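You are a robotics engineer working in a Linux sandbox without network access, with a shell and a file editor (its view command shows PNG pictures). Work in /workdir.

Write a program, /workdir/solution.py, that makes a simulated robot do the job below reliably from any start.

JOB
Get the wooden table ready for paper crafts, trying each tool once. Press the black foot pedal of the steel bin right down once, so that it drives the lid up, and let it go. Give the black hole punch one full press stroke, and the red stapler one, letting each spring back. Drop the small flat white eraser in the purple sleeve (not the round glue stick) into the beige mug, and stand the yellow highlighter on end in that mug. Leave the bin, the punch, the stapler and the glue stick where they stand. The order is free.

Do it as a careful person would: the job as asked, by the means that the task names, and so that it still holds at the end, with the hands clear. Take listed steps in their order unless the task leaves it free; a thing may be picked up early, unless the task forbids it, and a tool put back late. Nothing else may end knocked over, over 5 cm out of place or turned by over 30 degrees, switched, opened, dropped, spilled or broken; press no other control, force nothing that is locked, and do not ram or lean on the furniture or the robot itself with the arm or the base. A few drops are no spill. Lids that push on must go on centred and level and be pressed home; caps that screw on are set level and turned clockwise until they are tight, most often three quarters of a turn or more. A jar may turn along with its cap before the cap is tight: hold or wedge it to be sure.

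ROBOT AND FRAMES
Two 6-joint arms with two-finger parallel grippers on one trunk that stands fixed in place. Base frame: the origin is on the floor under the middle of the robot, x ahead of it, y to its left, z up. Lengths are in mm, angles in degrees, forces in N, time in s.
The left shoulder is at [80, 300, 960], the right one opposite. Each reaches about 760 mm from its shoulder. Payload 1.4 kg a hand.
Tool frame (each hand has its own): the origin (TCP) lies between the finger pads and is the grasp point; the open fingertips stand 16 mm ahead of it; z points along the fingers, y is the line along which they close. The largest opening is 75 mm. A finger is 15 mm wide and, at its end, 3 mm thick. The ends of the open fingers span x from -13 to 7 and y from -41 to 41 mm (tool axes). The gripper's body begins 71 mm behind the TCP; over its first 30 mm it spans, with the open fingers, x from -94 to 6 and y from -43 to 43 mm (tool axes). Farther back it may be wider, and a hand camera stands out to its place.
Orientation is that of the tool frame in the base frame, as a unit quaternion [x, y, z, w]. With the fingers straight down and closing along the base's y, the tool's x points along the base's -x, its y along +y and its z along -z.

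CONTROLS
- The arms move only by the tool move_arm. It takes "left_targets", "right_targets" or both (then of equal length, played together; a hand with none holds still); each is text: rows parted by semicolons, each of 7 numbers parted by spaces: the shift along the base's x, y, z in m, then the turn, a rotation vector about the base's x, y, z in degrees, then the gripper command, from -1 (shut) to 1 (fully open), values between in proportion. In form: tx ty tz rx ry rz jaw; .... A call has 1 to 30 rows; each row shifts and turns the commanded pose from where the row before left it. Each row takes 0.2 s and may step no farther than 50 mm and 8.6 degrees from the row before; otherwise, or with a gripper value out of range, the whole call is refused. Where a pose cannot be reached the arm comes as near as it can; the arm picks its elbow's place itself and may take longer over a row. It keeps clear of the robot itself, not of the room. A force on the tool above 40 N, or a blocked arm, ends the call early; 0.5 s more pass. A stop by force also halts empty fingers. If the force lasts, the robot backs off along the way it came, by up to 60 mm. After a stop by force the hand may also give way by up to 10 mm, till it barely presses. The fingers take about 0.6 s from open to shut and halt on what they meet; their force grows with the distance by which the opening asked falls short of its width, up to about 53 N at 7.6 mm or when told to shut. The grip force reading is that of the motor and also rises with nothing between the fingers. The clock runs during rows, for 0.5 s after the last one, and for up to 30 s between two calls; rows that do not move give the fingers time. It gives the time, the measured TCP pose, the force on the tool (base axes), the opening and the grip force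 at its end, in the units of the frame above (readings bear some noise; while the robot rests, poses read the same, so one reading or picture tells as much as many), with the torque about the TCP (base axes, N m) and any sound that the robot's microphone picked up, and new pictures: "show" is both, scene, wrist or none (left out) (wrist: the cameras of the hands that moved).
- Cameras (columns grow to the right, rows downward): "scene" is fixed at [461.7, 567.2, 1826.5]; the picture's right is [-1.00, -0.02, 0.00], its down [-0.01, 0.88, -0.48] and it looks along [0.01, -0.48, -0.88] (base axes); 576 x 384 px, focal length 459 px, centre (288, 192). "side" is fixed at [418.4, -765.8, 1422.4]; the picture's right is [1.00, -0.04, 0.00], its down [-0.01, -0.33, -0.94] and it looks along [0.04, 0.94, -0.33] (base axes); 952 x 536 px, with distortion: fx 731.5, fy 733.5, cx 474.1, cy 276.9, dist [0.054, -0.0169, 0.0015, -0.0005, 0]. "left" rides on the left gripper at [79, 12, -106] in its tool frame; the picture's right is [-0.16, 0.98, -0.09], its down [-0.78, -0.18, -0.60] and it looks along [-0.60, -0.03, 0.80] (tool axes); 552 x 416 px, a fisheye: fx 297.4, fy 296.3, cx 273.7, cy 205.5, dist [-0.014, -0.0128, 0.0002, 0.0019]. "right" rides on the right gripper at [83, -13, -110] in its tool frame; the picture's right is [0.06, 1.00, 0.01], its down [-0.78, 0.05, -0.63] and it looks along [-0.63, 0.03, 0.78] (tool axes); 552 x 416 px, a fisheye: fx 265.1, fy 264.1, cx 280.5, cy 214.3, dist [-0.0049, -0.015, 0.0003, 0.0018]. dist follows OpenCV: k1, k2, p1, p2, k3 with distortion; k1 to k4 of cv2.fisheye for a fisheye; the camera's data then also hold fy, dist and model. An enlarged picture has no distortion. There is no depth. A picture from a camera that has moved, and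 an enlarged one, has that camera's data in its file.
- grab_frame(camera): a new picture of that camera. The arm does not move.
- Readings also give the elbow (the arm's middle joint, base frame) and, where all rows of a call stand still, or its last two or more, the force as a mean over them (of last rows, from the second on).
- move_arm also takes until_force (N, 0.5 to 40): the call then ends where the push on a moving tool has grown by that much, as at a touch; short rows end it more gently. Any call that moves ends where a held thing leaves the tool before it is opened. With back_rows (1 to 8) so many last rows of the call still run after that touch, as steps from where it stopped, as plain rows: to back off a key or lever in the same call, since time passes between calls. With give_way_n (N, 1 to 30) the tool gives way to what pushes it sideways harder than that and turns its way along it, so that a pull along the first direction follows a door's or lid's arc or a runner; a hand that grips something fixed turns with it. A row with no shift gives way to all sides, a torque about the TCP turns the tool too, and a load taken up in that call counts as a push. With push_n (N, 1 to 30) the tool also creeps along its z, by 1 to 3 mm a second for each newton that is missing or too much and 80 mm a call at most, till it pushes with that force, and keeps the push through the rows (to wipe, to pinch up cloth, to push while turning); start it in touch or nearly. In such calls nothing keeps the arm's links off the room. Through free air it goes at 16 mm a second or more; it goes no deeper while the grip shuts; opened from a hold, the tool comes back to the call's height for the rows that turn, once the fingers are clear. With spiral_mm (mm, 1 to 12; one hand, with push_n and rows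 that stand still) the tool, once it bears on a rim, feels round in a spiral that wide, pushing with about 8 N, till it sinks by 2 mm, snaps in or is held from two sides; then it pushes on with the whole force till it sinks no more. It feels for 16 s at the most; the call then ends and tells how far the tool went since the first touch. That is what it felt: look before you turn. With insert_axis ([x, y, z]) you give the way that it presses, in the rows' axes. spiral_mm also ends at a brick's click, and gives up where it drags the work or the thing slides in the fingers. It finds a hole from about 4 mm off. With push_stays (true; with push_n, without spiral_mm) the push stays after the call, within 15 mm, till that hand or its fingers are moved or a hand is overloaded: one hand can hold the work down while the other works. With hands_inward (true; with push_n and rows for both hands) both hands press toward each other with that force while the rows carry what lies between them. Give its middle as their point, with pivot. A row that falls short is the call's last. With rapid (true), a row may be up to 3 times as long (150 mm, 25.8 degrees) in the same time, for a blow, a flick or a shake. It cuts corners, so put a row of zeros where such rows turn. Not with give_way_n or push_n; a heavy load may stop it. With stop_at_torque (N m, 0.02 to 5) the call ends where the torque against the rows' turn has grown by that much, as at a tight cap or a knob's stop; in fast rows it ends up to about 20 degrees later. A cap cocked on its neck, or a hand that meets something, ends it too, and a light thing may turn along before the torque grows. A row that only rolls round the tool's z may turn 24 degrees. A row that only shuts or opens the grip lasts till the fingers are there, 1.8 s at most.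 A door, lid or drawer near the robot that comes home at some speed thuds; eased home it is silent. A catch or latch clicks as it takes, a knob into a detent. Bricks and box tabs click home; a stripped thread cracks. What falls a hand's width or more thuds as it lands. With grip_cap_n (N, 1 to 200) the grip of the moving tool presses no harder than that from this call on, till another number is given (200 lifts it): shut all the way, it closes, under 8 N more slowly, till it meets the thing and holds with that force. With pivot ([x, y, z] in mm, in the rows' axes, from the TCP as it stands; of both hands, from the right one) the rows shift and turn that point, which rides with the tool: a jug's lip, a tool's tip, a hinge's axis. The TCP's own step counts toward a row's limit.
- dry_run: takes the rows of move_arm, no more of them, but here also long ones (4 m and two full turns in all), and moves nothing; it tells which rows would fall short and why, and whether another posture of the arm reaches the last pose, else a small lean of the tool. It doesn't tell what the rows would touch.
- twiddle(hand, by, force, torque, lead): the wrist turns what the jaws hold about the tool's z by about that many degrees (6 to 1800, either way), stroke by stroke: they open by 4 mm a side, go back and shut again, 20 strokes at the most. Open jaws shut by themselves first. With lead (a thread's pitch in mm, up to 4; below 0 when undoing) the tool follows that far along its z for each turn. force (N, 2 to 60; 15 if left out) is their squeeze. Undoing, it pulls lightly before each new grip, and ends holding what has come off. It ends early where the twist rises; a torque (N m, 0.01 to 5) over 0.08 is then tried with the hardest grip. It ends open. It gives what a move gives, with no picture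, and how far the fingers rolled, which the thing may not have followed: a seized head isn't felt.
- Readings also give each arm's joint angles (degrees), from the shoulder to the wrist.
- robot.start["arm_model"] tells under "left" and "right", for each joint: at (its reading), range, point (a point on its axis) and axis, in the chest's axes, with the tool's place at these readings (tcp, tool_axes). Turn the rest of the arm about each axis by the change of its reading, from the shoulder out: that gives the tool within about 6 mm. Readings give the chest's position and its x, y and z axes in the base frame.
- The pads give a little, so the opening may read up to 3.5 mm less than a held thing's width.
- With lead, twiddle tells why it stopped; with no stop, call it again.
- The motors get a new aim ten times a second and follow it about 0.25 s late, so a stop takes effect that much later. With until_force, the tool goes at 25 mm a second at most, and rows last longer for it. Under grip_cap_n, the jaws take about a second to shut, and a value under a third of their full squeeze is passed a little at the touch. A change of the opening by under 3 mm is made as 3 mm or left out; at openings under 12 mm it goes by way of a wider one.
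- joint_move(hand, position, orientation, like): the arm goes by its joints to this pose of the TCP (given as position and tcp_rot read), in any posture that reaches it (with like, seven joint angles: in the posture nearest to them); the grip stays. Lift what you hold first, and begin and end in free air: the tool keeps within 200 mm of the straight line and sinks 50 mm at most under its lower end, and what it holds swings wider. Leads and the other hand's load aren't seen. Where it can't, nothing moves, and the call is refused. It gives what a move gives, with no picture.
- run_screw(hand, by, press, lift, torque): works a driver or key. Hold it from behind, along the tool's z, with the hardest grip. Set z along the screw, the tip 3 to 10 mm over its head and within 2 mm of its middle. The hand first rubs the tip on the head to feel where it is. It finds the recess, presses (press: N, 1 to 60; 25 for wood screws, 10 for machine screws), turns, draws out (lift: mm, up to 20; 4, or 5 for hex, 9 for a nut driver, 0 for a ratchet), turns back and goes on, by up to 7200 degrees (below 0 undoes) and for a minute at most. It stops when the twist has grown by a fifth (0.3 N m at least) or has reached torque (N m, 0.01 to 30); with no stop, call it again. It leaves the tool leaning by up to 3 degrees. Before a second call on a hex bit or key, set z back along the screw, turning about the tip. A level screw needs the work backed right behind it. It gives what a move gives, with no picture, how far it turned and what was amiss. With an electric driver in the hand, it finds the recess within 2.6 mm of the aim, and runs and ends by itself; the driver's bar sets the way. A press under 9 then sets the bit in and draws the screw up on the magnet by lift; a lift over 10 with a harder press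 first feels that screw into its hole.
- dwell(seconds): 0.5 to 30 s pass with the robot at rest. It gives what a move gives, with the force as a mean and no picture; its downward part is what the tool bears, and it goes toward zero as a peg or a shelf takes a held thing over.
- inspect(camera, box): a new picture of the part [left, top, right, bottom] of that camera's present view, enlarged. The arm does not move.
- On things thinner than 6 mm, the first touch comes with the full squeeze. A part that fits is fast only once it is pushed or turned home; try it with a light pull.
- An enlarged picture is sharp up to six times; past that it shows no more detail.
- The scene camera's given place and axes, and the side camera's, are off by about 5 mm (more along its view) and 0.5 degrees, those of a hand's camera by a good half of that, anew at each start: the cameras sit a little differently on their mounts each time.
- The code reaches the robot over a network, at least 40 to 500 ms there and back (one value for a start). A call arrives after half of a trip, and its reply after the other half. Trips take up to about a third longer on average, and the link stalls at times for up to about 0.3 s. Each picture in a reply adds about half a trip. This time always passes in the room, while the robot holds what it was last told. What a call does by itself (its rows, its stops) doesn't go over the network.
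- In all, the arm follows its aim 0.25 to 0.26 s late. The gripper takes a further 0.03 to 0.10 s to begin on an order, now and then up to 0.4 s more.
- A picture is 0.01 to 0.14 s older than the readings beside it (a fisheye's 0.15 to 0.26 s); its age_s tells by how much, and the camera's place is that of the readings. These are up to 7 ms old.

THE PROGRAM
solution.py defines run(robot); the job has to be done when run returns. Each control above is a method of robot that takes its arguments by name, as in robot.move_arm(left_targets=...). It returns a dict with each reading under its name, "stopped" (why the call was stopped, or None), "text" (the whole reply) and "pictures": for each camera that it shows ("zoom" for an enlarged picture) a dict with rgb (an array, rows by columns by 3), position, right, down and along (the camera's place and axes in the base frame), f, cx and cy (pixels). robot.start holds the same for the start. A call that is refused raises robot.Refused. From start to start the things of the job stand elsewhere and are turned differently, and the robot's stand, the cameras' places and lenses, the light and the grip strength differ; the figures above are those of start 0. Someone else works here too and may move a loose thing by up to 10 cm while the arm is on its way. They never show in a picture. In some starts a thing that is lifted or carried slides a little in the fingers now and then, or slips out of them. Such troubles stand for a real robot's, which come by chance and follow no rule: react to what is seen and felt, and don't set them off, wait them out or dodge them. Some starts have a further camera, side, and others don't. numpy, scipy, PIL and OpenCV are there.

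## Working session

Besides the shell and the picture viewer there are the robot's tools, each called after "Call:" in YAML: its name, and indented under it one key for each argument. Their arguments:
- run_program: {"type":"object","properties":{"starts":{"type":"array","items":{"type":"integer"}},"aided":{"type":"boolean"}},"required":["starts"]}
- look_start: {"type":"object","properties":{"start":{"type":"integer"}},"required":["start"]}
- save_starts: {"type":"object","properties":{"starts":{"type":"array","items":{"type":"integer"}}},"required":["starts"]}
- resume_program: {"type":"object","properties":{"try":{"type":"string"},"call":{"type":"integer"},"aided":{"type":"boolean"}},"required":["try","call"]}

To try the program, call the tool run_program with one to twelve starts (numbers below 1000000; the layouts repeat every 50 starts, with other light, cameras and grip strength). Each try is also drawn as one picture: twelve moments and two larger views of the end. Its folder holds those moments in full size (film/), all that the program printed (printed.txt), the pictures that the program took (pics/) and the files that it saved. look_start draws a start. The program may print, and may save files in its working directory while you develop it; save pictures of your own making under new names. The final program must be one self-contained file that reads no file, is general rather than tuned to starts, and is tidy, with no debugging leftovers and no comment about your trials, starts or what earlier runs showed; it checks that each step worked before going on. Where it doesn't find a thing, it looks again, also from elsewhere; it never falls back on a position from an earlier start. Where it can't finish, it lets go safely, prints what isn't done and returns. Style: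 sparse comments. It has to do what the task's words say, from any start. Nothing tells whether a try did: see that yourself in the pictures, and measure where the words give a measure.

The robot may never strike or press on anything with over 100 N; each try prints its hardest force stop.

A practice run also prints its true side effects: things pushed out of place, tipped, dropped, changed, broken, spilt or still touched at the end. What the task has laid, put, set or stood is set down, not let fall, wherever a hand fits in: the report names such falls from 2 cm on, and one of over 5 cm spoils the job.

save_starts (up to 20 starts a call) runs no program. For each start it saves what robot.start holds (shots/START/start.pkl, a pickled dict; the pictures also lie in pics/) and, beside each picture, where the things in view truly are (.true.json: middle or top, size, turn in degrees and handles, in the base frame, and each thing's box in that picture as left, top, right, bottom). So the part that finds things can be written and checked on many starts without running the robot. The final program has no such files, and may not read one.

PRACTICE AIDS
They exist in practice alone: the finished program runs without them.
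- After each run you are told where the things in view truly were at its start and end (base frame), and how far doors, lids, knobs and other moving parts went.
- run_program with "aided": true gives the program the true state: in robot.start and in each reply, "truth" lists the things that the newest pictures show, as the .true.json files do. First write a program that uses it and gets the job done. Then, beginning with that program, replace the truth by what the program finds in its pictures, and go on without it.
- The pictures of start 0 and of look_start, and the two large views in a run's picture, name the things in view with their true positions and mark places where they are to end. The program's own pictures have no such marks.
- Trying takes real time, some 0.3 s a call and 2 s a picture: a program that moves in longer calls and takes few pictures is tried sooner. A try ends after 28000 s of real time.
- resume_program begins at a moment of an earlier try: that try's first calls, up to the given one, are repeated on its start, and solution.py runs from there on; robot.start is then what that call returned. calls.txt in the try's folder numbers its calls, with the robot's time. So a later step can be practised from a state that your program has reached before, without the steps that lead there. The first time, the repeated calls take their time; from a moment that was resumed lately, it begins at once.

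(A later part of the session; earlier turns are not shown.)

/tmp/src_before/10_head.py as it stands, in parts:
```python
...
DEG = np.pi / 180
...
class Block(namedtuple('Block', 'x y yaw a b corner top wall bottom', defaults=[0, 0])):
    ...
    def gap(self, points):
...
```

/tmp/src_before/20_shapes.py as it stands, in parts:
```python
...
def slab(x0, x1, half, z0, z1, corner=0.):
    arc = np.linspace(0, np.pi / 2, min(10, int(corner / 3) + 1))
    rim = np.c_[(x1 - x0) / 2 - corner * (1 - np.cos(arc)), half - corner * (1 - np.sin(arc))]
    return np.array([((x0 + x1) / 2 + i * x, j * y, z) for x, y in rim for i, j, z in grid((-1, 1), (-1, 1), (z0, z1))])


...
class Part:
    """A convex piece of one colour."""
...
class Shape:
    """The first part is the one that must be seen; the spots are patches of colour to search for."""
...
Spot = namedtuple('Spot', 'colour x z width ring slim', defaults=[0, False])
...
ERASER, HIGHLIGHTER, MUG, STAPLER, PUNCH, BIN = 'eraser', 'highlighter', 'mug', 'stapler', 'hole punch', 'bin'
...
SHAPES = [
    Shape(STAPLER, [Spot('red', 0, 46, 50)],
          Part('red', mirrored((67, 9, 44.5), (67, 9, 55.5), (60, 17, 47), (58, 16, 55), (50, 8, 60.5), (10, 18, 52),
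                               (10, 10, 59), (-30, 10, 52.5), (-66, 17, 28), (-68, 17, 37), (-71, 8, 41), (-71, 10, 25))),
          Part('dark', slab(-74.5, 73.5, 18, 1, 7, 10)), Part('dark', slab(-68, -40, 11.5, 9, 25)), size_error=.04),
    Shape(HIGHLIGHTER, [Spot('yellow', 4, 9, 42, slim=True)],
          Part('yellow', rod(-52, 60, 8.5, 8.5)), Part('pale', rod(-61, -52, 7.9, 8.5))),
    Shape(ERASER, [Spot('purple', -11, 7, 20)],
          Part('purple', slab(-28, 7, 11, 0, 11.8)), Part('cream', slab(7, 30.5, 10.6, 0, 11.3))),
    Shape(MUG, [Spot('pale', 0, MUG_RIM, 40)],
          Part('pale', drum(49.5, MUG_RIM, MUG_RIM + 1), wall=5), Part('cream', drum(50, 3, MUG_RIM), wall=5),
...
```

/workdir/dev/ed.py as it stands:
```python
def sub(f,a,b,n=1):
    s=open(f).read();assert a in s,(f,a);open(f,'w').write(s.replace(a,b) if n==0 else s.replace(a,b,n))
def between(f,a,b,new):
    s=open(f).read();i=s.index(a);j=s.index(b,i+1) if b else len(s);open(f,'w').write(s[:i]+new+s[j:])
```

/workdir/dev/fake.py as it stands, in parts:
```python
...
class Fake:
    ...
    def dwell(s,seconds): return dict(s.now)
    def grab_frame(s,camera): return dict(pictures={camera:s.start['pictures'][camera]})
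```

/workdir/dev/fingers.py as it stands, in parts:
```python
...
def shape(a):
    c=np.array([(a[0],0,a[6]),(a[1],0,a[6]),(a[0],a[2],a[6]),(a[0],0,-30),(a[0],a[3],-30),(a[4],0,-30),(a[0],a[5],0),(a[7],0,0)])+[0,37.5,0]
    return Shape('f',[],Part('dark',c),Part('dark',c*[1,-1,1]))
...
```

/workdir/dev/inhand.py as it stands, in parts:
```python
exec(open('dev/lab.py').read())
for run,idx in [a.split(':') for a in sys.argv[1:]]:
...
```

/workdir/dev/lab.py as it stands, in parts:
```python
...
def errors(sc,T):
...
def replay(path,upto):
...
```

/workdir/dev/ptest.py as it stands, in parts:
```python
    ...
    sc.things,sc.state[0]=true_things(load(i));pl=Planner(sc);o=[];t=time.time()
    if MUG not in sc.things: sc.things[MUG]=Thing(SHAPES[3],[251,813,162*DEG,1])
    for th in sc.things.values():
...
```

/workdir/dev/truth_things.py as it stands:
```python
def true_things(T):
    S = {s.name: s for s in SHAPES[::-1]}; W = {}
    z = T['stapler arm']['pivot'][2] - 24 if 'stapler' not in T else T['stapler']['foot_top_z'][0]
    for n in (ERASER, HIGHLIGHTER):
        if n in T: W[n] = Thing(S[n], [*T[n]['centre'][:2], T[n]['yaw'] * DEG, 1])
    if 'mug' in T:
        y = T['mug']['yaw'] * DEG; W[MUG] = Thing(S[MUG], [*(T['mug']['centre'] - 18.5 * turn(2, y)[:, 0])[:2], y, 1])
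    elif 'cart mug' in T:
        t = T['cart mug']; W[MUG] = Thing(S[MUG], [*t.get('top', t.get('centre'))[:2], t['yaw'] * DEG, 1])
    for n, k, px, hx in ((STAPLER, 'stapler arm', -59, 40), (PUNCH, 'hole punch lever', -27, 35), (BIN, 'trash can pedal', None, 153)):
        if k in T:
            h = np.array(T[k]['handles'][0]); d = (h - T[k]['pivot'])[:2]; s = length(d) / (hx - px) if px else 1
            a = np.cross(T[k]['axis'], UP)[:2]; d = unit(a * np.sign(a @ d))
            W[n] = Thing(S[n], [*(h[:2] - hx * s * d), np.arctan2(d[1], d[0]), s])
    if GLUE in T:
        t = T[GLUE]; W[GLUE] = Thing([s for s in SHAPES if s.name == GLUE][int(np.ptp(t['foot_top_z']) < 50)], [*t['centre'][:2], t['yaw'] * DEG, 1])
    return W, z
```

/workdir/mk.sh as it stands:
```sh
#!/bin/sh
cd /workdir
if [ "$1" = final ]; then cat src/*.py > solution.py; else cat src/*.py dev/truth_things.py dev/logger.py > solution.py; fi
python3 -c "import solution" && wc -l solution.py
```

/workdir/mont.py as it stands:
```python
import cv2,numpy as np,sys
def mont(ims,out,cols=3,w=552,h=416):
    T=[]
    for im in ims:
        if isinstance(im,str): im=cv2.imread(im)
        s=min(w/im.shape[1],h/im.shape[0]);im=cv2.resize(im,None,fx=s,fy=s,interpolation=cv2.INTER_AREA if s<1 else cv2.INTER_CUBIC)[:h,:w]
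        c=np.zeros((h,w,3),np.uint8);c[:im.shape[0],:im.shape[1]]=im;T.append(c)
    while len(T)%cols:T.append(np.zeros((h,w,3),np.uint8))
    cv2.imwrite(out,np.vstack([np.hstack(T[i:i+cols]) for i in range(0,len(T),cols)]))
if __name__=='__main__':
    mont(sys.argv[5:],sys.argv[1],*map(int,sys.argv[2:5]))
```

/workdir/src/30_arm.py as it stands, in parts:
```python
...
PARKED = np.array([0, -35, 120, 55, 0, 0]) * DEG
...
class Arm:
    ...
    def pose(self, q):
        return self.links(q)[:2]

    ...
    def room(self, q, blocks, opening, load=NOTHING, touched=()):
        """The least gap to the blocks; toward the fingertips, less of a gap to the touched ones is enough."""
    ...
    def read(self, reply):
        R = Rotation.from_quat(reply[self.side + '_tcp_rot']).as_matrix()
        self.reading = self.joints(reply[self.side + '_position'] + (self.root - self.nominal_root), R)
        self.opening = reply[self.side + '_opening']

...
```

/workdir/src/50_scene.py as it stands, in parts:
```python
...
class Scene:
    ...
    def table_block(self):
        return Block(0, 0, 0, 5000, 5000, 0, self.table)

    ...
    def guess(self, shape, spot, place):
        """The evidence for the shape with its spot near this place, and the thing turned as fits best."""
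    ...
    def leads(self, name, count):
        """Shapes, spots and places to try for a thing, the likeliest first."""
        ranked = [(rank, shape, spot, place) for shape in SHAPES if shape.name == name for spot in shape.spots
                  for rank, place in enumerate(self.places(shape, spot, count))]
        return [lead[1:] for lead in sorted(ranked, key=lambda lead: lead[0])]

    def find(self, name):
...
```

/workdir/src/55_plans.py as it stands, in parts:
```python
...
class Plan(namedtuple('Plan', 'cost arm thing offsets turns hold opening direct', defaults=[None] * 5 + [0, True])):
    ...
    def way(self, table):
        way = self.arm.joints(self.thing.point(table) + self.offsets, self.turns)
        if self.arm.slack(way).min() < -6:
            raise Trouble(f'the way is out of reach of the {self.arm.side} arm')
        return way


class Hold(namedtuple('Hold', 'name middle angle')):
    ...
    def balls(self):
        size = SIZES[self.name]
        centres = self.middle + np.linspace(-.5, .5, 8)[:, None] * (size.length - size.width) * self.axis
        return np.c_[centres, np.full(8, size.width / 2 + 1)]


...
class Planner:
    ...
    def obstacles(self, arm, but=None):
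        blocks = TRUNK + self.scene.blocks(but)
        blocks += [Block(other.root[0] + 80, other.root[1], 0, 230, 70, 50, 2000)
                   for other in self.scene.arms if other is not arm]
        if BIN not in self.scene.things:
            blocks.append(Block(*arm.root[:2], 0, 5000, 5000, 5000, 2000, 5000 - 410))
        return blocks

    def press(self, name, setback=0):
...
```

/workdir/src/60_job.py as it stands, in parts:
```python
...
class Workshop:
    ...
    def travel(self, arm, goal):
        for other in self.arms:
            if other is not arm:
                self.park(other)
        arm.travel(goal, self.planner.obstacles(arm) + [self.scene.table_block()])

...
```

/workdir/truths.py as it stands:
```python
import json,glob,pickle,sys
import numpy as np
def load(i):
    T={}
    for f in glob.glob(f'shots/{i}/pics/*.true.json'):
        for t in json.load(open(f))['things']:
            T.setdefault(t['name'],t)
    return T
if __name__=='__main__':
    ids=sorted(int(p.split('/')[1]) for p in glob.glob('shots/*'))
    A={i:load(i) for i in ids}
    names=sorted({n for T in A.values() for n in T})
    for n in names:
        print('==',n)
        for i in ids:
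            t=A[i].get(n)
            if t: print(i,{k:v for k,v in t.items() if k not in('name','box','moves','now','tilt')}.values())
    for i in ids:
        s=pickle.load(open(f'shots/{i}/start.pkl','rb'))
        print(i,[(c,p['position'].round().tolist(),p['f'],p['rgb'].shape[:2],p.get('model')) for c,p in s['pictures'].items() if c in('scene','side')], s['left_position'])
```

```bash
cd /workdir && cat > /tmp/e1.py <<'E'
exec(open('/workdir/dev/ed.py').read())
S='src/50_scene.py';H='src/20_shapes.py'
sub(H,"""    Shape(MUG,""","""    Shape(ERASER, [Spot('purple', -11, 7, 20)],
          Part('purple', slab(-28, 7, 5.9, 0, 22)), Part('cream', slab(7, 30.5, 5.6, .4, 21.6))),
    Shape(MUG,""")
sub(S,"""        ranked = [(rank, shape, spot, place) for shape in SHAPES if shape.name == name for spot in shape.spots
""","""        shapes = {spot: shape for shape in SHAPES if shape.name == name for spot in shape.spots}
        ranked = [(rank, shape, spot, place) for spot, shape in shapes.items()
""")
E
python3 /tmp/e1.py; cat > /tmp/t.py <<'E'
exec(open('dev/lab.py').read())
def ev(sc):
    sh,sp,pl=sc.leads(ERASER,1)[0];return [round(float(sc.guess(s,s.spots[0],pl)[0])) for s in SHAPES if s.spots[0].colour=='purple']
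for run in sys.argv[1:]:
    if ':' in run:
        run,i=run.split(':');sc,L=replay(run,int(i));print(run,ev(sc),sc.find(ERASER),errors(sc,L['views'][int(i)-1][3]))
    else:
        sc,L=replay(run,0);print(run[5:],ev(sc),SHAPES.index(sc.things[ERASER].shape),errors(sc,L['views'][7][3]),flush=True)
E
python3 /tmp/t.py runs/018_start4:26 runs/018_start{0,1,2,4,5} > /tmp/o1 & python3 /tmp/t.py runs/018_start{12,15,22,26,30} runs/016_start{3,14}; wait; cat /tmp/o1; sed -i 's/SHAPES\[3\]/shape_of(MUG)/' dev/ptest*.py
```

```text
018_start12 [106, 90, 1, 41] 2 z+1 stap+5(-1,-2,0) high+4(1,-1,-0) eras+6(-0,-2,0) mug+5(1,-1,1) hole+5(-3,-3,-0) bin+2(-2,-1,-2) glue+6(-1,-3,119) napk+5
018_start15 [76, 56, 0, 17] 2 z-2 stap+5(-0,2,-0) high+6(-1,3,-0) eras+6(-0,2,-0) mug+6(-0,2,-1) hole+4(-3,2,-1) bin+4(0,0,-1) glue+5(-0,2,-27) napk+4
018_start22 [95, 69, 0, 30] 2 z-0 stap+6(0,0,-0) high+3(-2,-2,-1) eras+6(-1,0,-0) mug+5(-1,-0,-0) hole+6(-5,1,0) bin+6(-2,1,-1) glue+6 napk+6
018_start26 [84, 57, 0, 13] 2 z-0 stap+7(2,-0,0) high+4(2,0,1) eras+5(3,-0,1) mug+5(2,-0,17)!! hole+5(1,0,-1) bin+4(5,-1,-1) glue+6 napk:NONE
018_start30 [74, 56, 0, 16] 2 z-0 stap+6(1,0,-0) high+5(-1,1,-0) eras+5(1,1,0) mug+6(1,0,0) hole+5(-1,-1,0) bin+5(1,-0,-1) glue+5 napk+4
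016_start3 [79, 58, 3, 31] 2 z-1 stap+6(-0,-2,-0) high+6(-0,-3,1) eras+6(-0,-3,0) mug+5(-0,-3,0) hole+5(-1,-4,-0) bin+4(-1,-2,-1) glue+5 napk+5
016_start14 [102, 81, 0, 31] 2 z-2 stap+5(1,1,0) high+7(2,1,0) eras+7(1,2,-0) mug+6(3,1,-1) hole+6(1,0,-0) bin+4(2,0,0) glue+6(3,2,-93) napk+4-1
runs/018_start4 [23, 35, 3, 12] True z+1 stap+3(1,-1,0) high+2(-0,-2,-0) eras+3(0,-2,0) mug+3(1,-2,-0) hole+0(-2,-1,-0) bin+3(0,1,0) glue+2(-1,-1,-80) napk+2
018_start0 [97, 74, 0, 48] 2 z-3 stap+5(2,1,-0) high+7(2,2,1) eras+6(2,1,1) mug+5(2,1,0) hole+5(0,1,0) bin+4(3,1,1) glue+5(2,3,-120) napk+5
018_start1 [59, 39, 1, 24] 2 z+0 stap+5(-3,1,0) high+5(-2,-1,1) eras+3(-3,0,0) mug+5(-4,-1,1) hole+6(-6,0,-0) bin+5(-4,3,0) glue+5 napk+4-1
018_start2 [99, 90, 0, 26] 2 z+1 stap+5(1,0,0) high+7(2,1,-0) eras+6(0,1,-1) mug+6(1,-0,1) hole+5(-0,0,-0) bin+4(0,-0,0) glue+4(1,-1,-165) napk+4
018_start4 [71, 48, 1, 25] 2 z-2 stap+5(1,-3,0) high+3(0,-2,-1) eras+4(1,-2,0) mug+6(1,-3,-0) hole+2(-1,-3,-1) bin+3(1,-2,-0) glue+7(-0,-3,-79) napk+6
018_start5 [100, 82, 1, 50] 2 z-1 stap+5(1,0,-0) high+5(0,-0,-0) eras+6(2,0,1) mug+6(0,-1,1) hole+5(-1,1,1) bin+4(0,2,0) glue+4(0,1,-85) napk+5-1
```

```bash
cd /workdir && ./mk.sh && python3 -c "import ast;ast.parse(open('solution.py').read())" && du -sh runs && df -h . | tail -1
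```

```text
1551 solution.py
2.1G	runs
/dev/vda        252G  3.9G   78G   5% /
```

Call:
run_program:
  starts: [56,57,58,59,60,61,63,66,67,68,76,22]
  aided: true

```text
start 56: the program ran to its end; ended at 223 s after 138 calls; force stops 0; side effects: none; picture: runs/019_start56/film.png
truly, at the start (base frame, mm): trash can pedal middle [662.0, -318.0, 932.0], turned to -0.0 degrees (shut 0.0, open 6.0); hole punch lever middle [724.0, 61.0, 950.0], turned to -0.0 degrees (shut 0.0, open 16.0); stapler arm middle [573.0, -10.0, 933.0], turned to -0.0 degrees (shut 0.0, open 9.0); eraser middle [534.0, 152.0, 898.0], turned 156.0 degrees; highlighter middle [550.0, 285.0, 901.0], turned 62.0 degrees; mug middle [655.0, 196.0, 943.0], turned -4.0 degrees; stapler middle [572.0, -9.0, 908.0], turned -52.0 degrees; trash can middle [771.0, -215.0, 1065.0], turned -47.0 degrees; hole punch middle [729.0, 70.0, 911.0], turned -30.0 degrees
truly, at the end (base frame, mm): trash can pedal middle [662.0, -318.0, 932.0], turned to -0.0 degrees (shut 0.0, open 6.0); hole punch lever middle [724.0, 61.0, 950.0], turned to -0.0 degrees (shut 0.0, open 16.0); stapler arm middle [573.0, -10.0, 933.0], turned to -0.0 degrees (shut 0.0, open 9.0); eraser middle [633.0, 194.0, 903.0], turned 160.0 degrees; cart mug top [636.0, 197.0, 898.0], turned -4.0 degrees; highlighter middle [644.0, 216.0, 959.0], turned 34.0 degrees; mug middle [655.0, 196.0, 943.0], turned -4.0 degrees; stapler middle [572.0, -9.0, 908.0], turned -52.0 degrees
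truly, parts that move: trash can pedal turns from 0 (shut) to 6 (open) degrees: -0 at the start, -0 to 6.5 on the way, -0 at the end; hole punch lever turns from 0 (shut) to 16 (open) degrees: -0 at the start, -0 to 16 on the way, -0 at the end; stapler arm turns from 0 (shut) to 9 (open) degrees: -0 at the start, -0 to 9 on the way, -0 at the end; trash can lid turns from 0 (shut) to 94 (open) degrees: -0 at the start, -0 to 20.9 on the way, -0 at the end
Done.

start 57: the program ran to its end; ended at 227 s after 146 calls; force stops 0; side effects: none; picture: runs/019_start57/film.png
truly, at the start (base frame, mm): trash can pedal middle [596.0, -463.0, 946.0], turned to -0.0 degrees (shut 0.0, open 6.0); hole punch lever middle [637.0, -112.0, 964.0], turned to -0.0 degrees (shut 0.0, open 16.0); stapler arm middle [503.0, -194.0, 949.0], turned to -0.0 degrees (shut 0.0, open 9.0); eraser middle [424.0, -17.0, 912.0], turned -34.0 degrees; cart mug top [553.0, 28.0, 912.0], turned 34.0 degrees; highlighter middle [463.0, 241.0, 915.0], turned -85.0 degrees; stapler middle [502.0, -193.0, 923.0], turned -52.0 degrees; mug middle [568.0, 38.0, 957.0], turned 34.0 degrees; hole punch middle [647.0, -111.0, 925.0], turned -81.0 degrees; trash can middle [709.0, -364.0, 1079.0], turned -49.0 degrees
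truly, at the end (base frame, mm): trash can pedal middle [596.0, -463.0, 946.0], turned to -0.0 degrees (shut 0.0, open 6.0); hole punch lever middle [637.0, -112.0, 964.0], turned to -0.0 degrees (shut 0.0, open 16.0); stapler arm middle [503.0, -194.0, 949.0], turned to -0.0 degrees (shut 0.0, open 9.0); eraser middle [560.0, 17.0, 917.0], turned -5.0 degrees; cart mug top [553.0, 28.0, 912.0], turned 34.0 degrees; highlighter middle [552.0, 42.0, 973.0], turned -28.0 degrees; stapler middle [502.0, -193.0, 923.0], turned -52.0 degrees; mug middle [568.0, 38.0, 957.0], turned 34.0 degrees; trash can middle [709.0, -364.0, 1079.0], turned -49.0 degrees; hole punch middle [647.0, -111.0, 925.0], turned -81.0 degrees
truly, parts that move: trash can pedal turns from 0 (shut) to 6 (open) degrees: -0 at the start, -0 to 6.5 on the way, -0 at the end; hole punch lever turns from 0 (shut) to 16 (open) degrees: -0 at the start, -0 to 16 on the way, -0 at the end; stapler arm turns from 0 (shut) to 9 (open) degrees: -0 at the start, -0 to 9 on the way, -0 at the end; trash can lid turns from 0 (shut) to 94 (open) degrees: -0 at the start, -0 to 27.9 on the way, -0 at the end
Done.

start 58: the program ran to its end; ended at 275 s after 182 calls; force stops 0; side effects: none; picture: runs/019_start58/film.png
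truly, at the start (base frame, mm): trash can pedal middle [628.0, -206.0, 937.0], turned to -0.0 degrees (shut 0.0, open 6.0); hole punch lever middle [713.0, 63.0, 954.0], turned to -0.0 degrees (shut 0.0, open 16.0); stapler arm middle [569.0, -14.0, 942.0], turned to -0.0 degrees (shut 0.0, open 9.0); eraser middle [512.0, 128.0, 904.0], turned 78.0 degrees; cart mug top [637.0, 218.0, 903.0], turned 37.0 degrees; highlighter middle [618.0, 323.0, 907.0], turned 41.0 degrees; mug middle [652.0, 229.0, 948.0], turned 37.0 degrees; stapler middle [568.0, -13.0, 915.0], turned -63.0 degrees; hole punch middle [718.0, 72.0, 917.0], turned -31.0 degrees; trash can middle [778.0, -208.0, 1071.0], turned -91.0 degrees; glue stick middle [824.0, 241.0, 944.0], turned 153.0 degrees
truly, at the end (base frame, mm): trash can pedal middle [628.0, -206.0, 937.0], turned to -0.0 degrees (shut 0.0, open 6.0); hole punch lever middle [713.0, 63.0, 954.0], turned to -0.0 degrees (shut 0.0, open 16.0); stapler arm middle [569.0, -14.0, 942.0], turned to -0.0 degrees (shut 0.0, open 9.0); eraser middle [646.0, 211.0, 909.0], turned -164.0 degrees; cart mug top [637.0, 218.0, 903.0], turned 37.0 degrees; highlighter middle [628.0, 227.0, 964.0], turned -38.0 degrees; mug middle [652.0, 229.0, 948.0], turned 37.0 degrees; stapler middle [568.0, -13.0, 915.0], turned -63.0 degrees
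truly, parts that move: trash can pedal turns from 0 (shut) to 6 (open) degrees: -0 at the start, -0 to 6.5 on the way, -0 at the end; hole punch lever turns from 0 (shut) to 16 (open) degrees: -0 at the start, -0 to 16 on the way, -0 at the end; stapler arm turns from 0 (shut) to 9 (open) degrees: -0 at the start, -0 to 9 on the way, -0 at the end; trash can lid turns from 0 (shut) to 94 (open) degrees: -0 at the start, -0 to 35.8 on the way, -0 at the end
the hole punch went down by only 12 mm
Done.

start 59: the program ran to its end; ended at 288 s after 181 calls; force stops 0; side effects: none; picture: runs/019_start59/film.png
truly, at the start (base frame, mm): trash can pedal middle [590.0, -171.0, 942.0], turned to -0.0 degrees (shut 0.0, open 6.0); hole punch lever middle [682.0, 57.0, 957.0], turned to -0.0 degrees (shut 0.0, open 16.0); stapler arm middle [549.0, -15.0, 947.0], turned to -0.0 degrees (shut 0.0, open 9.0); eraser middle [466.0, 107.0, 909.0], turned 47.0 degrees; cart mug top [606.0, 246.0, 908.0], turned 66.0 degrees; highlighter middle [563.0, 356.0, 912.0], turned -125.0 degrees; mug middle [613.0, 263.0, 953.0], turned 66.0 degrees; stapler middle [548.0, -14.0, 920.0], turned -63.0 degrees
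truly, at the end (base frame, mm): trash can pedal middle [590.0, -171.0, 942.0], turned to -0.0 degrees (shut 0.0, open 6.0); hole punch lever middle [682.0, 57.0, 957.0], turned to -0.0 degrees (shut 0.0, open 16.0); stapler arm middle [549.0, -15.0, 947.0], turned to -0.0 degrees (shut 0.0, open 9.0); eraser middle [605.0, 248.0, 914.0], turned -35.0 degrees; cart mug top [606.0, 246.0, 908.0], turned 66.0 degrees; highlighter middle [582.0, 236.0, 969.0], turned -29.0 degrees; mug middle [613.0, 263.0, 953.0], turned 66.0 degrees; stapler middle [548.0, -14.0, 920.0], turned -63.0 degrees
truly, parts that move: trash can pedal turns from 0 (shut) to 6 (open) degrees: -0 at the start, -0 to 6.5 on the way, -0 at the end; hole punch lever turns from 0 (shut) to 16 (open) degrees: -0 at the start, -0 to 16 on the way, -0 at the end; stapler arm turns from 0 (shut) to 9 (open) degrees: -0 at the start, -0 to 9 on the way, -0 at the end; trash can lid turns from 0 (shut) to 94 (open) degrees: -0 at the start, -0 to 16.5 on the way, -0 at the end
the highlighter is not in the hand
Done.

start 60: the program ran to its end; ended at 283 s after 139 calls; force stops 0; side effects: none; picture: runs/019_start60/film.png
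truly, at the start (base frame, mm): trash can pedal middle [485.0, -244.0, 933.0], turned to -0.0 degrees (shut 0.0, open 6.0); hole punch lever middle [670.0, 75.0, 949.0], turned to -0.0 degrees (shut 0.0, open 16.0); stapler arm middle [523.0, 13.0, 935.0], turned to -0.0 degrees (shut 0.0, open 9.0); eraser middle [480.0, 143.0, 900.0], turned 32.0 degrees; cart mug top [588.0, 216.0, 899.0], turned -18.0 degrees; highlighter middle [524.0, 468.0, 903.0], turned -7.0 degrees; mug middle [605.0, 211.0, 944.0], turned -18.0 degrees; trash can middle [635.0, -242.0, 1067.0], turned -89.0 degrees; stapler middle [523.0, 14.0, 910.0], turned -67.0 degrees; hole punch middle [676.0, 83.0, 912.0], turned -37.0 degrees
truly, at the end (base frame, mm): trash can pedal middle [485.0, -244.0, 933.0], turned to -0.0 degrees (shut 0.0, open 6.0); hole punch lever middle [670.0, 75.0, 949.0], turned to -0.0 degrees (shut 0.0, open 16.0); stapler arm middle [523.0, 13.0, 935.0], turned to -0.0 degrees (shut 0.0, open 9.0); eraser middle [597.0, 210.0, 905.0], turned -28.0 degrees; cart mug top [588.0, 216.0, 899.0], turned -18.0 degrees; highlighter middle [605.0, 236.0, 960.0], turned -49.0 degrees; mug middle [606.0, 211.0, 944.0], turned -18.0 degrees; trash can middle [635.0, -242.0, 1067.0], turned -89.0 degrees; trash can lid middle [634.0, -242.0, 1257.0], turned to -0.0 degrees (shut 0.0, open 94.0); stapler middle [523.0, 14.0, 910.0], turned -67.0 degrees
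truly, parts that move: trash can pedal turns from 0 (shut) to 6 (open) degrees: -0 at the start, -0 to 6.5 on the way, -0 at the end; hole punch lever turns from 0 (shut) to 16 (open) degrees: -0 at the start, -0 to 16 on the way, -0 at the end; stapler arm turns from 0 (shut) to 9 (open) degrees: -0 at the start, -0 to 9 on the way, -0 at the end; trash can lid turns from 0 (shut) to 94 (open) degrees: -0 at the start, -0 to 23.9 on the way, -0 at the end
Done.

start 61: the program ran to its end; ended at 210 s after 144 calls; force stops 0; side effects: none; picture: runs/019_start61/film.png
truly, at the start (base frame, mm): trash can pedal middle [663.0, 21.0, 938.0], turned to -0.0 degrees (shut 0.0, open 6.0); hole punch lever middle [695.0, 108.0, 955.0], turned to -0.0 degrees (shut 0.0, open 16.0); stapler arm middle [546.0, 48.0, 937.0], turned to -0.0 degrees (shut 0.0, open 9.0); eraser middle [488.0, 182.0, 904.0], turned -55.0 degrees; highlighter middle [562.0, 407.0, 907.0], turned -122.0 degrees; mug middle [608.0, 267.0, 949.0], turned 38.0 degrees; stapler middle [545.0, 50.0, 913.0], turned -71.0 degrees; trash can middle [752.0, -100.0, 1071.0], turned -144.0 degrees; hole punch middle [700.0, 116.0, 917.0], turned -31.0 degrees
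truly, at the end (base frame, mm): trash can pedal middle [663.0, 21.0, 938.0], turned to -0.0 degrees (shut 0.0, open 6.0); hole punch lever middle [695.0, 108.0, 955.0], turned to -0.0 degrees (shut 0.0, open 16.0); stapler arm middle [546.0, 48.0, 937.0], turned to -0.0 degrees (shut 0.0, open 9.0); eraser middle [596.0, 250.0, 909.0], turned 24.0 degrees; cart mug top [593.0, 256.0, 904.0], turned 38.0 degrees; highlighter middle [587.0, 268.0, 965.0], turned -133.0 degrees; mug middle [608.0, 267.0, 949.0], turned 38.0 degrees; stapler middle [545.0, 50.0, 913.0], turned -71.0 degrees
truly, parts that move: trash can pedal turns from 0 (shut) to 6 (open) degrees: -0 at the start, -0 to 6.5 on the way, -0 at the end; hole punch lever turns from 0 (shut) to 16 (open) degrees: -0 at the start, -0 to 16 on the way, -0 at the end; stapler arm turns from 0 (shut) to 9 (open) degrees: -0 at the start, -0 to 9 on the way, -0 at the end; trash can lid turns from 0 (shut) to 94 (open) degrees: -0 at the start, -0 to 13.6 on the way, -0 at the end
Done.

start 63: the program ran to its end; ended at 278 s after 170 calls; force stops 0; side effects: none; picture: runs/019_start63/film.png
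truly, at the start (base frame, mm): trash can pedal middle [532.0, -417.0, 939.0], turned to -0.0 degrees (shut 0.0, open 6.0); hole punch lever middle [695.0, -63.0, 954.0], turned to -0.0 degrees (shut 0.0, open 16.0); stapler arm middle [520.0, -141.0, 940.0], turned to -0.0 degrees (shut 0.0, open 9.0); eraser middle [453.0, -28.0, 906.0], turned 54.0 degrees; cart mug top [590.0, 95.0, 905.0], turned 81.0 degrees; highlighter middle [532.0, 273.0, 908.0], turned -19.0 degrees; mug middle [593.0, 113.0, 950.0], turned 81.0 degrees; stapler middle [521.0, -140.0, 916.0], turned -119.0 degrees; trash can middle [648.0, -321.0, 1072.0], turned -50.0 degrees
truly, at the end (base frame, mm): trash can pedal middle [532.0, -417.0, 939.0], turned to -0.0 degrees (shut 0.0, open 6.0); hole punch lever middle [695.0, -63.0, 954.0], turned to -0.0 degrees (shut 0.0, open 16.0); stapler arm middle [520.0, -141.0, 940.0], turned to -0.0 degrees (shut 0.0, open 9.0); eraser middle [583.0, 95.0, 911.0], turned 30.0 degrees; cart mug top [590.0, 95.0, 905.0], turned 81.0 degrees; highlighter middle [614.0, 74.0, 966.0], turned 19.0 degrees; stapler middle [521.0, -140.0, 916.0], turned -119.0 degrees; trash can middle [648.0, -321.0, 1072.0], turned -50.0 degrees; mug middle [593.0, 113.0, 950.0], turned 81.0 degrees; trash can lid middle [647.0, -322.0, 1263.0], turned to -0.0 degrees (shut 0.0, open 94.0)
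truly, parts that move: trash can pedal turns from 0 (shut) to 6 (open) degrees: -0 at the start, -0 to 6.5 on the way, -0 at the end; hole punch lever turns from 0 (shut) to 16 (open) degrees: -0 at the start, -0 to -0 on the way, -0 at the end; stapler arm turns from 0 (shut) to 9 (open) degrees: -0 at the start, -0 to 9 on the way, -0 at the end; trash can lid turns from 0 (shut) to 94 (open) degrees: -0 at the start, -0 to 27.7 on the way, -0 at the end
the right arm has no free way
the right arm has no free way
the right arm has no free way
Not done: pressing the hole punch

start 66: the program ran to its end; ended at 254 s after 167 calls; force stops 0; side effects: none; picture: runs/019_start66/film.png
truly, at the start (base frame, mm): trash can pedal middle [649.0, -38.0, 939.0], turned to -0.0 degrees (shut 0.0, open 6.0); hole punch lever middle [680.0, 160.0, 954.0], turned to -0.0 degrees (shut 0.0, open 16.0); stapler arm middle [532.0, 73.0, 942.0], turned to -0.0 degrees (shut 0.0, open 9.0); eraser middle [472.0, 252.0, 906.0], turned 156.0 degrees; cart mug top [568.0, 275.0, 905.0], turned 64.0 degrees; highlighter middle [449.0, 422.0, 909.0], turned 21.0 degrees; mug middle [576.0, 291.0, 950.0], turned 64.0 degrees; stapler middle [531.0, 75.0, 917.0], turned -53.0 degrees; hole punch middle [688.0, 165.0, 918.0], turned -59.0 degrees
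truly, at the end (base frame, mm): trash can pedal middle [649.0, -38.0, 939.0], turned to -0.0 degrees (shut 0.0, open 6.0); hole punch lever middle [680.0, 160.0, 954.0], turned to -0.0 degrees (shut 0.0, open 16.0); stapler arm middle [532.0, 74.0, 942.0], turned to -0.0 degrees (shut 0.0, open 9.0); eraser middle [565.0, 271.0, 911.0], turned 162.0 degrees; cart mug top [568.0, 275.0, 905.0], turned 64.0 degrees; highlighter middle [577.0, 292.0, 966.0], turned 40.0 degrees; mug middle [576.0, 291.0, 950.0], turned 64.0 degrees; stapler middle [531.0, 75.0, 917.0], turned -53.0 degrees
truly, parts that move: trash can pedal turns from 0 (shut) to 6 (open) degrees: -0 at the start, -0 to 6.5 on the way, -0 at the end; hole punch lever turns from 0 (shut) to 16 (open) degrees: -0 at the start, -0 to 16 on the way, -0 at the end; stapler arm turns from 0 (shut) to 9 (open) degrees: -0 at the start, -0 to 9 on the way, -0 at the end; trash can lid turns from 0 (shut) to 94 (open) degrees: -0 at the start, -0 to 9.3 on the way, -0 at the end
Done.

start 67: the program ran to its end; ended at 245 s after 163 calls; force stops 0; side effects: none; picture: runs/019_start67/film.png
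truly, at the start (base frame, mm): trash can pedal middle [519.0, -279.0, 930.0], turned to -0.0 degrees (shut 0.0, open 6.0); hole punch lever middle [661.0, -9.0, 945.0], turned to -0.0 degrees (shut 0.0, open 16.0); stapler arm middle [487.0, -63.0, 934.0], turned to -0.0 degrees (shut 0.0, open 9.0); eraser middle [458.0, 77.0, 897.0], turned -118.0 degrees; cart mug top [514.0, 189.0, 896.0], turned -44.0 degrees; highlighter middle [507.0, 388.0, 900.0], turned -171.0 degrees; mug middle [527.0, 176.0, 941.0], turned -44.0 degrees; stapler middle [488.0, -62.0, 908.0], turned -141.0 degrees; trash can middle [654.0, -214.0, 1064.0], turned -64.0 degrees
truly, at the end (base frame, mm): trash can pedal middle [519.0, -279.0, 930.0], turned to -0.0 degrees (shut 0.0, open 6.0); hole punch lever middle [661.0, -9.0, 945.0], turned to -0.0 degrees (shut 0.0, open 16.0); stapler arm middle [487.0, -63.0, 934.0], turned to -0.0 degrees (shut 0.0, open 9.0); eraser middle [510.0, 176.0, 902.0], turned 0.0 degrees; cart mug top [514.0, 189.0, 896.0], turned -44.0 degrees; highlighter middle [526.0, 201.0, 957.0], turned 49.0 degrees; mug middle [527.0, 176.0, 941.0], turned -44.0 degrees; stapler middle [488.0, -62.0, 908.0], turned -141.0 degrees; trash can middle [654.0, -214.0, 1064.0], turned -64.0 degrees; trash can lid middle [653.0, -215.0, 1254.0], turned to -0.0 degrees (shut 0.0, open 94.0)
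truly, parts that move: trash can pedal turns from 0 (shut) to 6 (open) degrees: -0 at the start, -0 to 6.5 on the way, -0 at the end; hole punch lever turns from 0 (shut) to 16 (open) degrees: -0 at the start, -0 to 16 on the way, -0 at the end; stapler arm turns from 0 (shut) to 9 (open) degrees: -0 at the start, -0 to 9 on the way, -0 at the end; trash can lid turns from 0 (shut) to 94 (open) degrees: -0 at the start, -0 to 23.4 on the way, -0 at the end
Done.

start 68: the program ran to its end; ended at 249 s after 152 calls; force stops 0; side effects: none; picture: runs/019_start68/film.png
truly, at the start (base frame, mm): trash can pedal middle [484.0, -293.0, 949.0], turned to -0.0 degrees (shut 0.0, open 6.0); hole punch lever middle [608.0, -20.0, 965.0], turned to -0.0 degrees (shut 0.0, open 16.0); stapler arm middle [446.0, -85.0, 949.0], turned to -0.0 degrees (shut 0.0, open 9.0); eraser middle [390.0, 56.0, 916.0], turned 100.0 degrees; cart mug top [541.0, 131.0, 915.0], turned -112.0 degrees; highlighter middle [508.0, 218.0, 918.0], turned 37.0 degrees; mug middle [534.0, 114.0, 960.0], turned -112.0 degrees; stapler middle [446.0, -84.0, 925.0], turned -88.0 degrees; trash can middle [624.0, -239.0, 1082.0], turned -69.0 degrees
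truly, at the end (base frame, mm): trash can pedal middle [484.0, -293.0, 949.0], turned to -0.0 degrees (shut 0.0, open 6.0); hole punch lever middle [608.0, -20.0, 965.0], turned to -0.0 degrees (shut 0.0, open 16.0); stapler arm middle [446.0, -85.0, 949.0], turned to -0.0 degrees (shut 0.0, open 9.0); eraser middle [545.0, 122.0, 921.0], turned 180.0 degrees; cart mug top [541.0, 131.0, 915.0], turned -112.0 degrees; highlighter middle [541.0, 146.0, 976.0], turned -36.0 degrees; stapler middle [446.0, -84.0, 925.0], turned -88.0 degrees; mug middle [535.0, 114.0, 960.0], turned -112.0 degrees; trash can middle [624.0, -239.0, 1082.0], turned -69.0 degrees; trash can lid middle [623.0, -240.0, 1273.0], turned to -0.0 degrees (shut 0.0, open 94.0)
truly, parts that move: trash can pedal turns from 0 (shut) to 6 (open) degrees: -0 at the start, -0 to 6.5 on the way, -0 at the end; hole punch lever turns from 0 (shut) to 16 (open) degrees: -0 at the start, -0 to 16 on the way, -0 at the end; stapler arm turns from 0 (shut) to 9 (open) degrees: -0 at the start, -0 to 9 on the way, -0 at the end; trash can lid turns from 0 (shut) to 94 (open) degrees: -0 at the start, -0 to 40.2 on the way, -0 at the end
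Done.

start 76: the program ran to its end; ended at 269 s after 140 calls; force stops 0; side effects: none; picture: runs/019_start76/film.png
truly, at the start (base frame, mm): trash can pedal middle [684.0, -456.0, 945.0], turned to -0.0 degrees (shut 0.0, open 6.0); hole punch lever middle [807.0, -114.0, 962.0], turned to -0.0 degrees (shut 0.0, open 16.0); stapler arm middle [651.0, -179.0, 947.0], turned to -0.0 degrees (shut 0.0, open 9.0); eraser middle [593.0, -82.0, 912.0], turned -177.0 degrees; cart mug top [716.0, 20.0, 911.0], turned -10.0 degrees; highlighter middle [698.0, 244.0, 915.0], turned -43.0 degrees; mug middle [734.0, 17.0, 956.0], turned -10.0 degrees
truly, at the end (base frame, mm): trash can pedal middle [684.0, -456.0, 945.0], turned to -0.0 degrees (shut 0.0, open 6.0); hole punch lever middle [807.0, -114.0, 962.0], turned to -0.0 degrees (shut 0.0, open 16.0); stapler arm middle [651.0, -180.0, 947.0], turned to -0.0 degrees (shut 0.0, open 9.0); eraser middle [715.0, 17.0, 917.0], turned -159.0 degrees; cart mug top [716.0, 21.0, 911.0], turned -10.0 degrees; highlighter middle [698.0, 41.0, 972.0], turned -13.0 degrees; stapler middle [652.0, -178.0, 922.0], turned -104.0 degrees
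truly, parts that move: trash can pedal turns from 0 (shut) to 6 (open) degrees: -0 at the start, -0 to 6.5 on the way, -0 at the end; hole punch lever turns from 0 (shut) to 16 (open) degrees: -0 at the start, -0 to 16 on the way, -0 at the end; stapler arm turns from 0 (shut) to 9 (open) degrees: -0 at the start, -0 to 9 on the way, -0 at the end; trash can lid turns from 0 (shut) to 94 (open) degrees: -0 at the start, -0 to 35.7 on the way, -0 at the end
Done.

start 22: the program ran to its end; ended at 256 s after 161 calls; force stops 0; side effects: none; picture: runs/019_start22/film.png
truly, at the start (base frame, mm): trash can pedal middle [551.0, -278.0, 933.0], turned to -0.0 degrees (shut 0.0, open 6.0); hole punch lever middle [737.0, -51.0, 950.0], turned to -0.0 degrees (shut 0.0, open 16.0); stapler arm middle [588.0, -80.0, 938.0], turned to -0.0 degrees (shut 0.0, open 9.0); eraser middle [548.0, 45.0, 900.0], turned 129.0 degrees; cart mug top [618.0, 180.0, 899.0], turned -4.0 degrees; highlighter middle [718.0, 308.0, 903.0], turned -16.0 degrees; mug middle [636.0, 178.0, 944.0], turned -4.0 degrees; stapler middle [589.0, -79.0, 911.0], turned -147.0 degrees; trash can middle [692.0, -330.0, 1066.0], turned -110.0 degrees; hole punch middle [746.0, -47.0, 912.0], turned -71.0 degrees
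truly, at the end (base frame, mm): trash can pedal middle [551.0, -278.0, 933.0], turned to -0.0 degrees (shut 0.0, open 6.0); hole punch lever middle [737.0, -50.0, 950.0], turned to -0.0 degrees (shut 0.0, open 16.0); stapler arm middle [588.0, -80.0, 938.0], turned to -0.0 degrees (shut 0.0, open 9.0); eraser middle [615.0, 177.0, 905.0], turned 167.0 degrees; cart mug top [618.0, 180.0, 899.0], turned -4.0 degrees; highlighter middle [634.0, 199.0, 960.0], turned 24.0 degrees; mug middle [636.0, 178.0, 944.0], turned -4.0 degrees; stapler middle [589.0, -79.0, 911.0], turned -147.0 degrees; trash can middle [692.0, -330.0, 1066.0], turned -110.0 degrees
truly, parts that move: trash can pedal turns from 0 (shut) to 6 (open) degrees: -0 at the start, -0 to 6.5 on the way, -0 at the end; hole punch lever turns from 0 (shut) to 16 (open) degrees: -0 at the start, -0 to 16 on the way, -0 at the end; stapler arm turns from 0 (shut) to 9 (open) degrees: -0 at the start, -0 to 9 on the way, -0 at the end; trash can lid turns from 0 (shut) to 94 (open) degrees: -0 at the start, -0 to 23.7 on the way, -0 at the end
Done.
```

```bash
cd /workdir && python3 dev/sum.py runs/019_* | sed 's/\[[^]]*\] true \[[^]]*\]//' | cut -c10-420; awk '/plan hole/{f=1} /depths hole/{print;f=0;exit} f' runs/019_start58/notes.txt | tail -8 | cut -c1-150; grep -B9 "not in the hand" runs/019_start59/notes.txt | cut -c1-140
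```

```text
22 bin:r43t22(6.5@21.0 F[28.5] x6 tr29.6) hol:r97t55(16.0@13.5 F[17.8, 22.3] x12 tr13.6) sta:r64t45(9.0@21.0 F[21.3, 28.0] x4 tr13.2) era:l62t30 mug:l55t45    hig:l138t40 {[118|28] LAY} hig:l58t31 mug:l36t61 upright | Done. [160
56 bin:r59t35(6.5@21.0 F[23.9, 29.0] x5 tr26.7) hol:l85t61(16.0@16.0 F[18.8, 23.5] x12 tr15.3) sta:l52t35(9.0@21.0 F[26.0] x7 tr15.) era:l69t40 mug:l57t45    hig:l43t11 mug:l34t80 upright | Done. [137
57 bin:r54t25(6.5@21.0 F[28.5] x7 tr27.4) hol:r61t35(16.0@16.0 F[21.0] x13 tr13.5) sta:r37t25(9.0@18.5 F[28.5] x6 tr17.3) era:l57t21 mug:l51t45    hig:l37t30 mug:l23t59 {[143|35] shows highlighter False} upright | Done. [145
58 bin:r55t31(6.5@21.0 F[27.5, 29.0] x7 tr29.3) hol:l85t61(16.0@13.5 F[18.6, 24.5] x11 tr11.8) {[65|13] TROUBLE the hole punch went down by only 12 mm} hol:l85t61(16.0@13.5 F[18.7, 24.5] x11 tr12.2) sta:l57t40(9.0@21.0 F[23.5] x10 tr14.) era:l76t22 mug:l56t50    hig:l117t33 {[139|30] LAY} hig:l36t30 mug:l21t60 upright | Done. [181
59 bin:r55t30(6.5@23.5 F[26.6, 29.0] x7 tr30.6) hol:l72t50(16.0@16.0 F[21.0, 25.6] x13 tr13.8) sta:l51t35(9.0@21.0 F[27.7, 29.0] x8 tr17.5) era:l55t11 mug:l48t40    {[117|26] find hole punch False } hig:l113t32 {[123|29] GONE highlighter} {[129|32] TROUBLE the highlighter is not in the hand} {[134|35] find hole punch False } hig:l143t31 {[142|36] LAY} hig:l59t30 mug:l39t62 upright | Done. [180
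60 bin:r45t28(6.5@21.0 F[28.5] x7 tr27.) hol:l66t45(16.0@13.5 F[18.5] x8 tr17.8) sta:l41t25(9.0@18.5 F[23.5] x8 tr16.1) era:l60t21 mug:l51t45    hig:l95t31 mug:l32t59 upright | Done. [138
61 bin:l94t50(6.5@18.5 F[20.8, 27.3] x12 tr23.) hol:l73t40(16.0@18.5 F[21.1, 27.8] x11 tr14.) sta:l44t30(9.0@18.5 F[28.5] x9 tr16.1) era:l52t11 mug:l47t40    {[116|29] in place highlighter False } hig:l60t30 mug:l25t59 upright | Done. [143
63 {[22|7] find hole punch False } {[22|7] find bin False } bin:r37t22(6.5@21.0 F[26.0] x6 tr31.8) {[53|16] TROUBLE the right arm has no free way} {[53|16] TROUBLE the right arm has no free way} {[53|16] TROUBLE the right arm has no free way} sta:r41t25(9.0@18.5 F[23.5] x3 tr18.) era:r68t20 mug:r64t60 {[100|30] shows eraser False} {[102|32] shows eraser False} {[102|32] shows eraser False}    hig:l88t20 {[12
66 bin:r70t46(6.5@21.0 F[23.4, 27.3] x8 tr31.1) hol:l66t45(16.0@13.5 F[22.2, 29.0] x15 tr16.1) sta:l39t25(9.0@18.5 F[23.5] x9 tr13.7) era:l68t40 mug:l53t35    hig:l92t10 {[122|26] LAY} hig:l36t20 mug:l28t70 upright | Done. [166
67 bin:r40t28(6.5@21.0 F[28.5] x6 tr30.9) hol:r73t50(16.0@13.5 F[18.5] x14 tr15.) sta:r44t30(9.0@21.0 F[23.5] x0 tr14.) era:l58t14 mug:l43t30    hig:l79t10 {[122|26] LAY} hig:l24t20 mug:l16t69 upright | Done. [162
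68 bin:r37t25(6.5@23.5 F[28.5] x4 tr32.7) hol:r60t40(16.0@18.5 F[23.5] x13 tr16.9) sta:r34t20(9.0@21.0 F[23.5] x4 tr15.6) {[89|19] in place eraser False } era:l59t14 mug:l47t40    hig:l71t33 mug:l21t60 mug:l21t55 upright | Done. [151
76 bin:r70t40(6.5@21.0 F[22.9, 27.3] x4 tr23.) hol:r272t75(16.0@13.5 F[15.8, 20.8] x9 tr12.2) sta:r68t40(9.0@21.0 F[21.6, 28.4] x3 tr11.4) era:r92t40 mug:r79t85    hig:l124t33 mug:l55t63 {[137|36] shows highlighter False} upright | Done. [139
[57|13]    at [ 2.  -2.5 -3.5] rot 1 lag 10 aimz -60 open 0.0 [3.1, -0.9, 6.3] 4.5  F=[6.] 
[58|13]    at [  3.1  -2.  -10.3] rot 1 lag 15 aimz -84 open 0.0 [2.2, -1.2, 8.6] 9.3  F=[8.5] 
[59|13]    at [  7.6  -4.3 -15.5] rot 2 lag 19 aimz -109 open 0.0 [-4.6, 3.4, 8.4] 12.2  F=[11.] 
[60|13]    at [  9.8  -3.1 -20.9] rot 2 lag 25 aimz -131 open 0.0 [2.7, -2.3, 13.3] 16.0  F=[13.5] 
[61|13]    at [ 11.6  -1.8 -24.4] rot 1 lag 30 aimz -153 open 0.0 [3.3, -2.8, 15.6] 16.0  F=[16.] 
[62|13]    at [ 11.9  -3.9 -26.1] rot 2 lag 35 aimz -173 open 0.0 [2.9, -1.0, 18.5] 16.0  F=[18.5] 
[63|13]    at [ 11.4  -2.7 -26.8] rot 2 lag 36 aimz -175 open 0.0 [-3.5, 0.7, 17.2] 16.0  F=[18.6 24.5] 
[63|13] depths hole punch [-3.6  0.5  5.1  8.  11.1 12.  11.4 11.8]
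[117|26] in place highlighter True {'sta': 1, 'hig': 3, 'mug': 3, 'bin': 3, 'glu': 3, 'nap': 3, 'hol': -1} err(1,-0,-2,-0)
[117|26] plan highlighter left cost 113 tilt 32 bank 25 20 True [ -7.5  19.3 107.4  23.8  11.9 106.3]
[118|26]       truth highlighter [563.0, 356.0, 912.0] -> [619.0, 408.0, 912.0] -125.0 0
[118|26]    at [ 5.6 -3.8 25.8] rot 0 lag 0 aimz -5 open 44.9 [0.7, -0.7, 2.1] 
[119|26]    at [-0.1  1.   5.8] rot 1 lag 1 aimz -12 open 44.9 [-1.5, -1.1, 5.0] 
[120|26]    at [-0.   1.1  5.4] rot 1 lag 1 aimz -17 open 44.9 [-2.2, -2.4, 9.1] 
[123|29] GONE highlighter
[124|29]    at [ 11.2 -12.4  49.1] rot 1 lag 1 aimz 9 open 44.9 [-1.0, 0.4, -3.1] 
[129|32] find highlighter [618.7 407.9   4.1   1. ] err(-0,-0,-2,0)
[129|32] TROUBLE the highlighter is not in the hand
```

```bash
cd /workdir && awk '/plan bin/{f=1} /plan hole/{exit} f' runs/019_start66/notes.txt | tail -9 | cut -c1-150; cat > solution.py <<'E'
import cv2
def run(robot):
    for i in range(2):
        r = robot.grab_frame(camera='scene')
        print([(t['name'], t.get('now')) for t in r['truth'] if 'trash' in t['name']])
        cv2.imwrite(f'lid{i}.png', r['pictures']['scene']['rgb'][..., ::-1])
        robot.dwell(seconds=2)
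E
cat > /tmp/t.py <<'E'
exec(open('dev/lab.py').read())
sc,L=replay('runs/019_start63',16);pl=Planner(sc);a=sc.arms[1];a.jaws=a.opening=0
print(errors(sc,L['views'][15][3]))
p=pl.press(PUNCH);s=pl.press(BIN).way(sc.table)[0];g=p.way(sc.table)[0];B=pl.obstacles(a)+[sc.table_block()]
print(p.cost,s/DEG,g/DEG)
for q in np.linspace(g,g+.6*(PARKED-g)*[0,1,1,1,.5,0],9):
    r=[a.room(q,[b],0) for b in B];i=np.argmin(r);c,rad=a.balls(q,0);print(round(r[i]),np.array(B[i][:2]),np.argmin(B[i].gap(c)-rad),len(rad),a.pose(q)[0])
a.command=s-a.offsets;a.follow=lambda *q:print('follow',np.array(q)/DEG);a.travel(g,B)
E
python3 /tmp/t.py 2>&1 | tail -14 | cut -c1-170
```

```text
[39|10]    at [ 4.4  4.8 -8.5] rot 1 lag 23 aimz -111 open 0.0 [-4.1, -1.2, 13.9] 0.9 9.3 F=[16.] 
[40|10]    at [  5.7   4.  -27.5] rot 2 lag 26 aimz -111 open 0.0 [3.0, 0.6, 13.3] 5.3 9.3 F=[18.5] 
[41|10]    at [  6.6   5.5 -37.2] rot 1 lag 31 aimz -132 open 0.0 [3.3, 1.4, 19.8] 6.5 9.3 F=[21.] 
[42|10]    at [  7.    6.  -41.3] rot 1 lag 35 aimz -149 open 0.0 [-0.9, -0.1, 22.0] 6.5 9.3 F=[23.5] 
[43|10]    at [  8.1   5.8 -44.5] rot 1 lag 35 aimz -149 open 0.0 [-2.4, -3.1, 21.8] 6.5 9.3 F=[23.4 27.3] 
[43|10] depths bin [-1.4 -2.3 -2.6 -3.2 -3.3  0.3 18.8 26.  28.  31.1]
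[44|10]    at [  8.1   5.7 -44. ] rot 1 lag 35 aimz -150 open 0.0 [-2.8, -2.6, 21.3] 6.5 9.3 F=[] 
[45|10]    at [17.  12.5 50.1] rot 0 lag 0 aimz 4 open 0.0 [8.0, 4.2, 2.6] -0.0 -0.0 F=[] 
[50|12] in place hole punch True {'sta': 0, 'hig': 1, 'era': 1, 'mug': 1, 'hol': 2, 'bin': 1, 'glu': 2, 'nap': 1} err(-1,1,0,-0)
z-1 stap+0(4,-5,-0) high+0(4,-3,-1) eras+0(4,-3,-0) mug+0(4,-4,0) hole:NONE bin+1(3,-7,-1) glue:NONE napk:NONE
Traceback (most recent call last):
  File "/tmp/t.py", line 4, in <module>
    p=pl.press(PUNCH);s=pl.press(BIN).way(sc.table)[0];g=p.way(sc.table)[0];B=pl.obstacles(a)+[sc.table_block()]
  File "src/55_plans.py", line 79, in press
    scene, thing, lever = self.scene, self.scene.things[name], LEVERS[name]
                                      ~~~~~~~~~~~~~~~~~^^^^^^
KeyError: 'hole punch'
```

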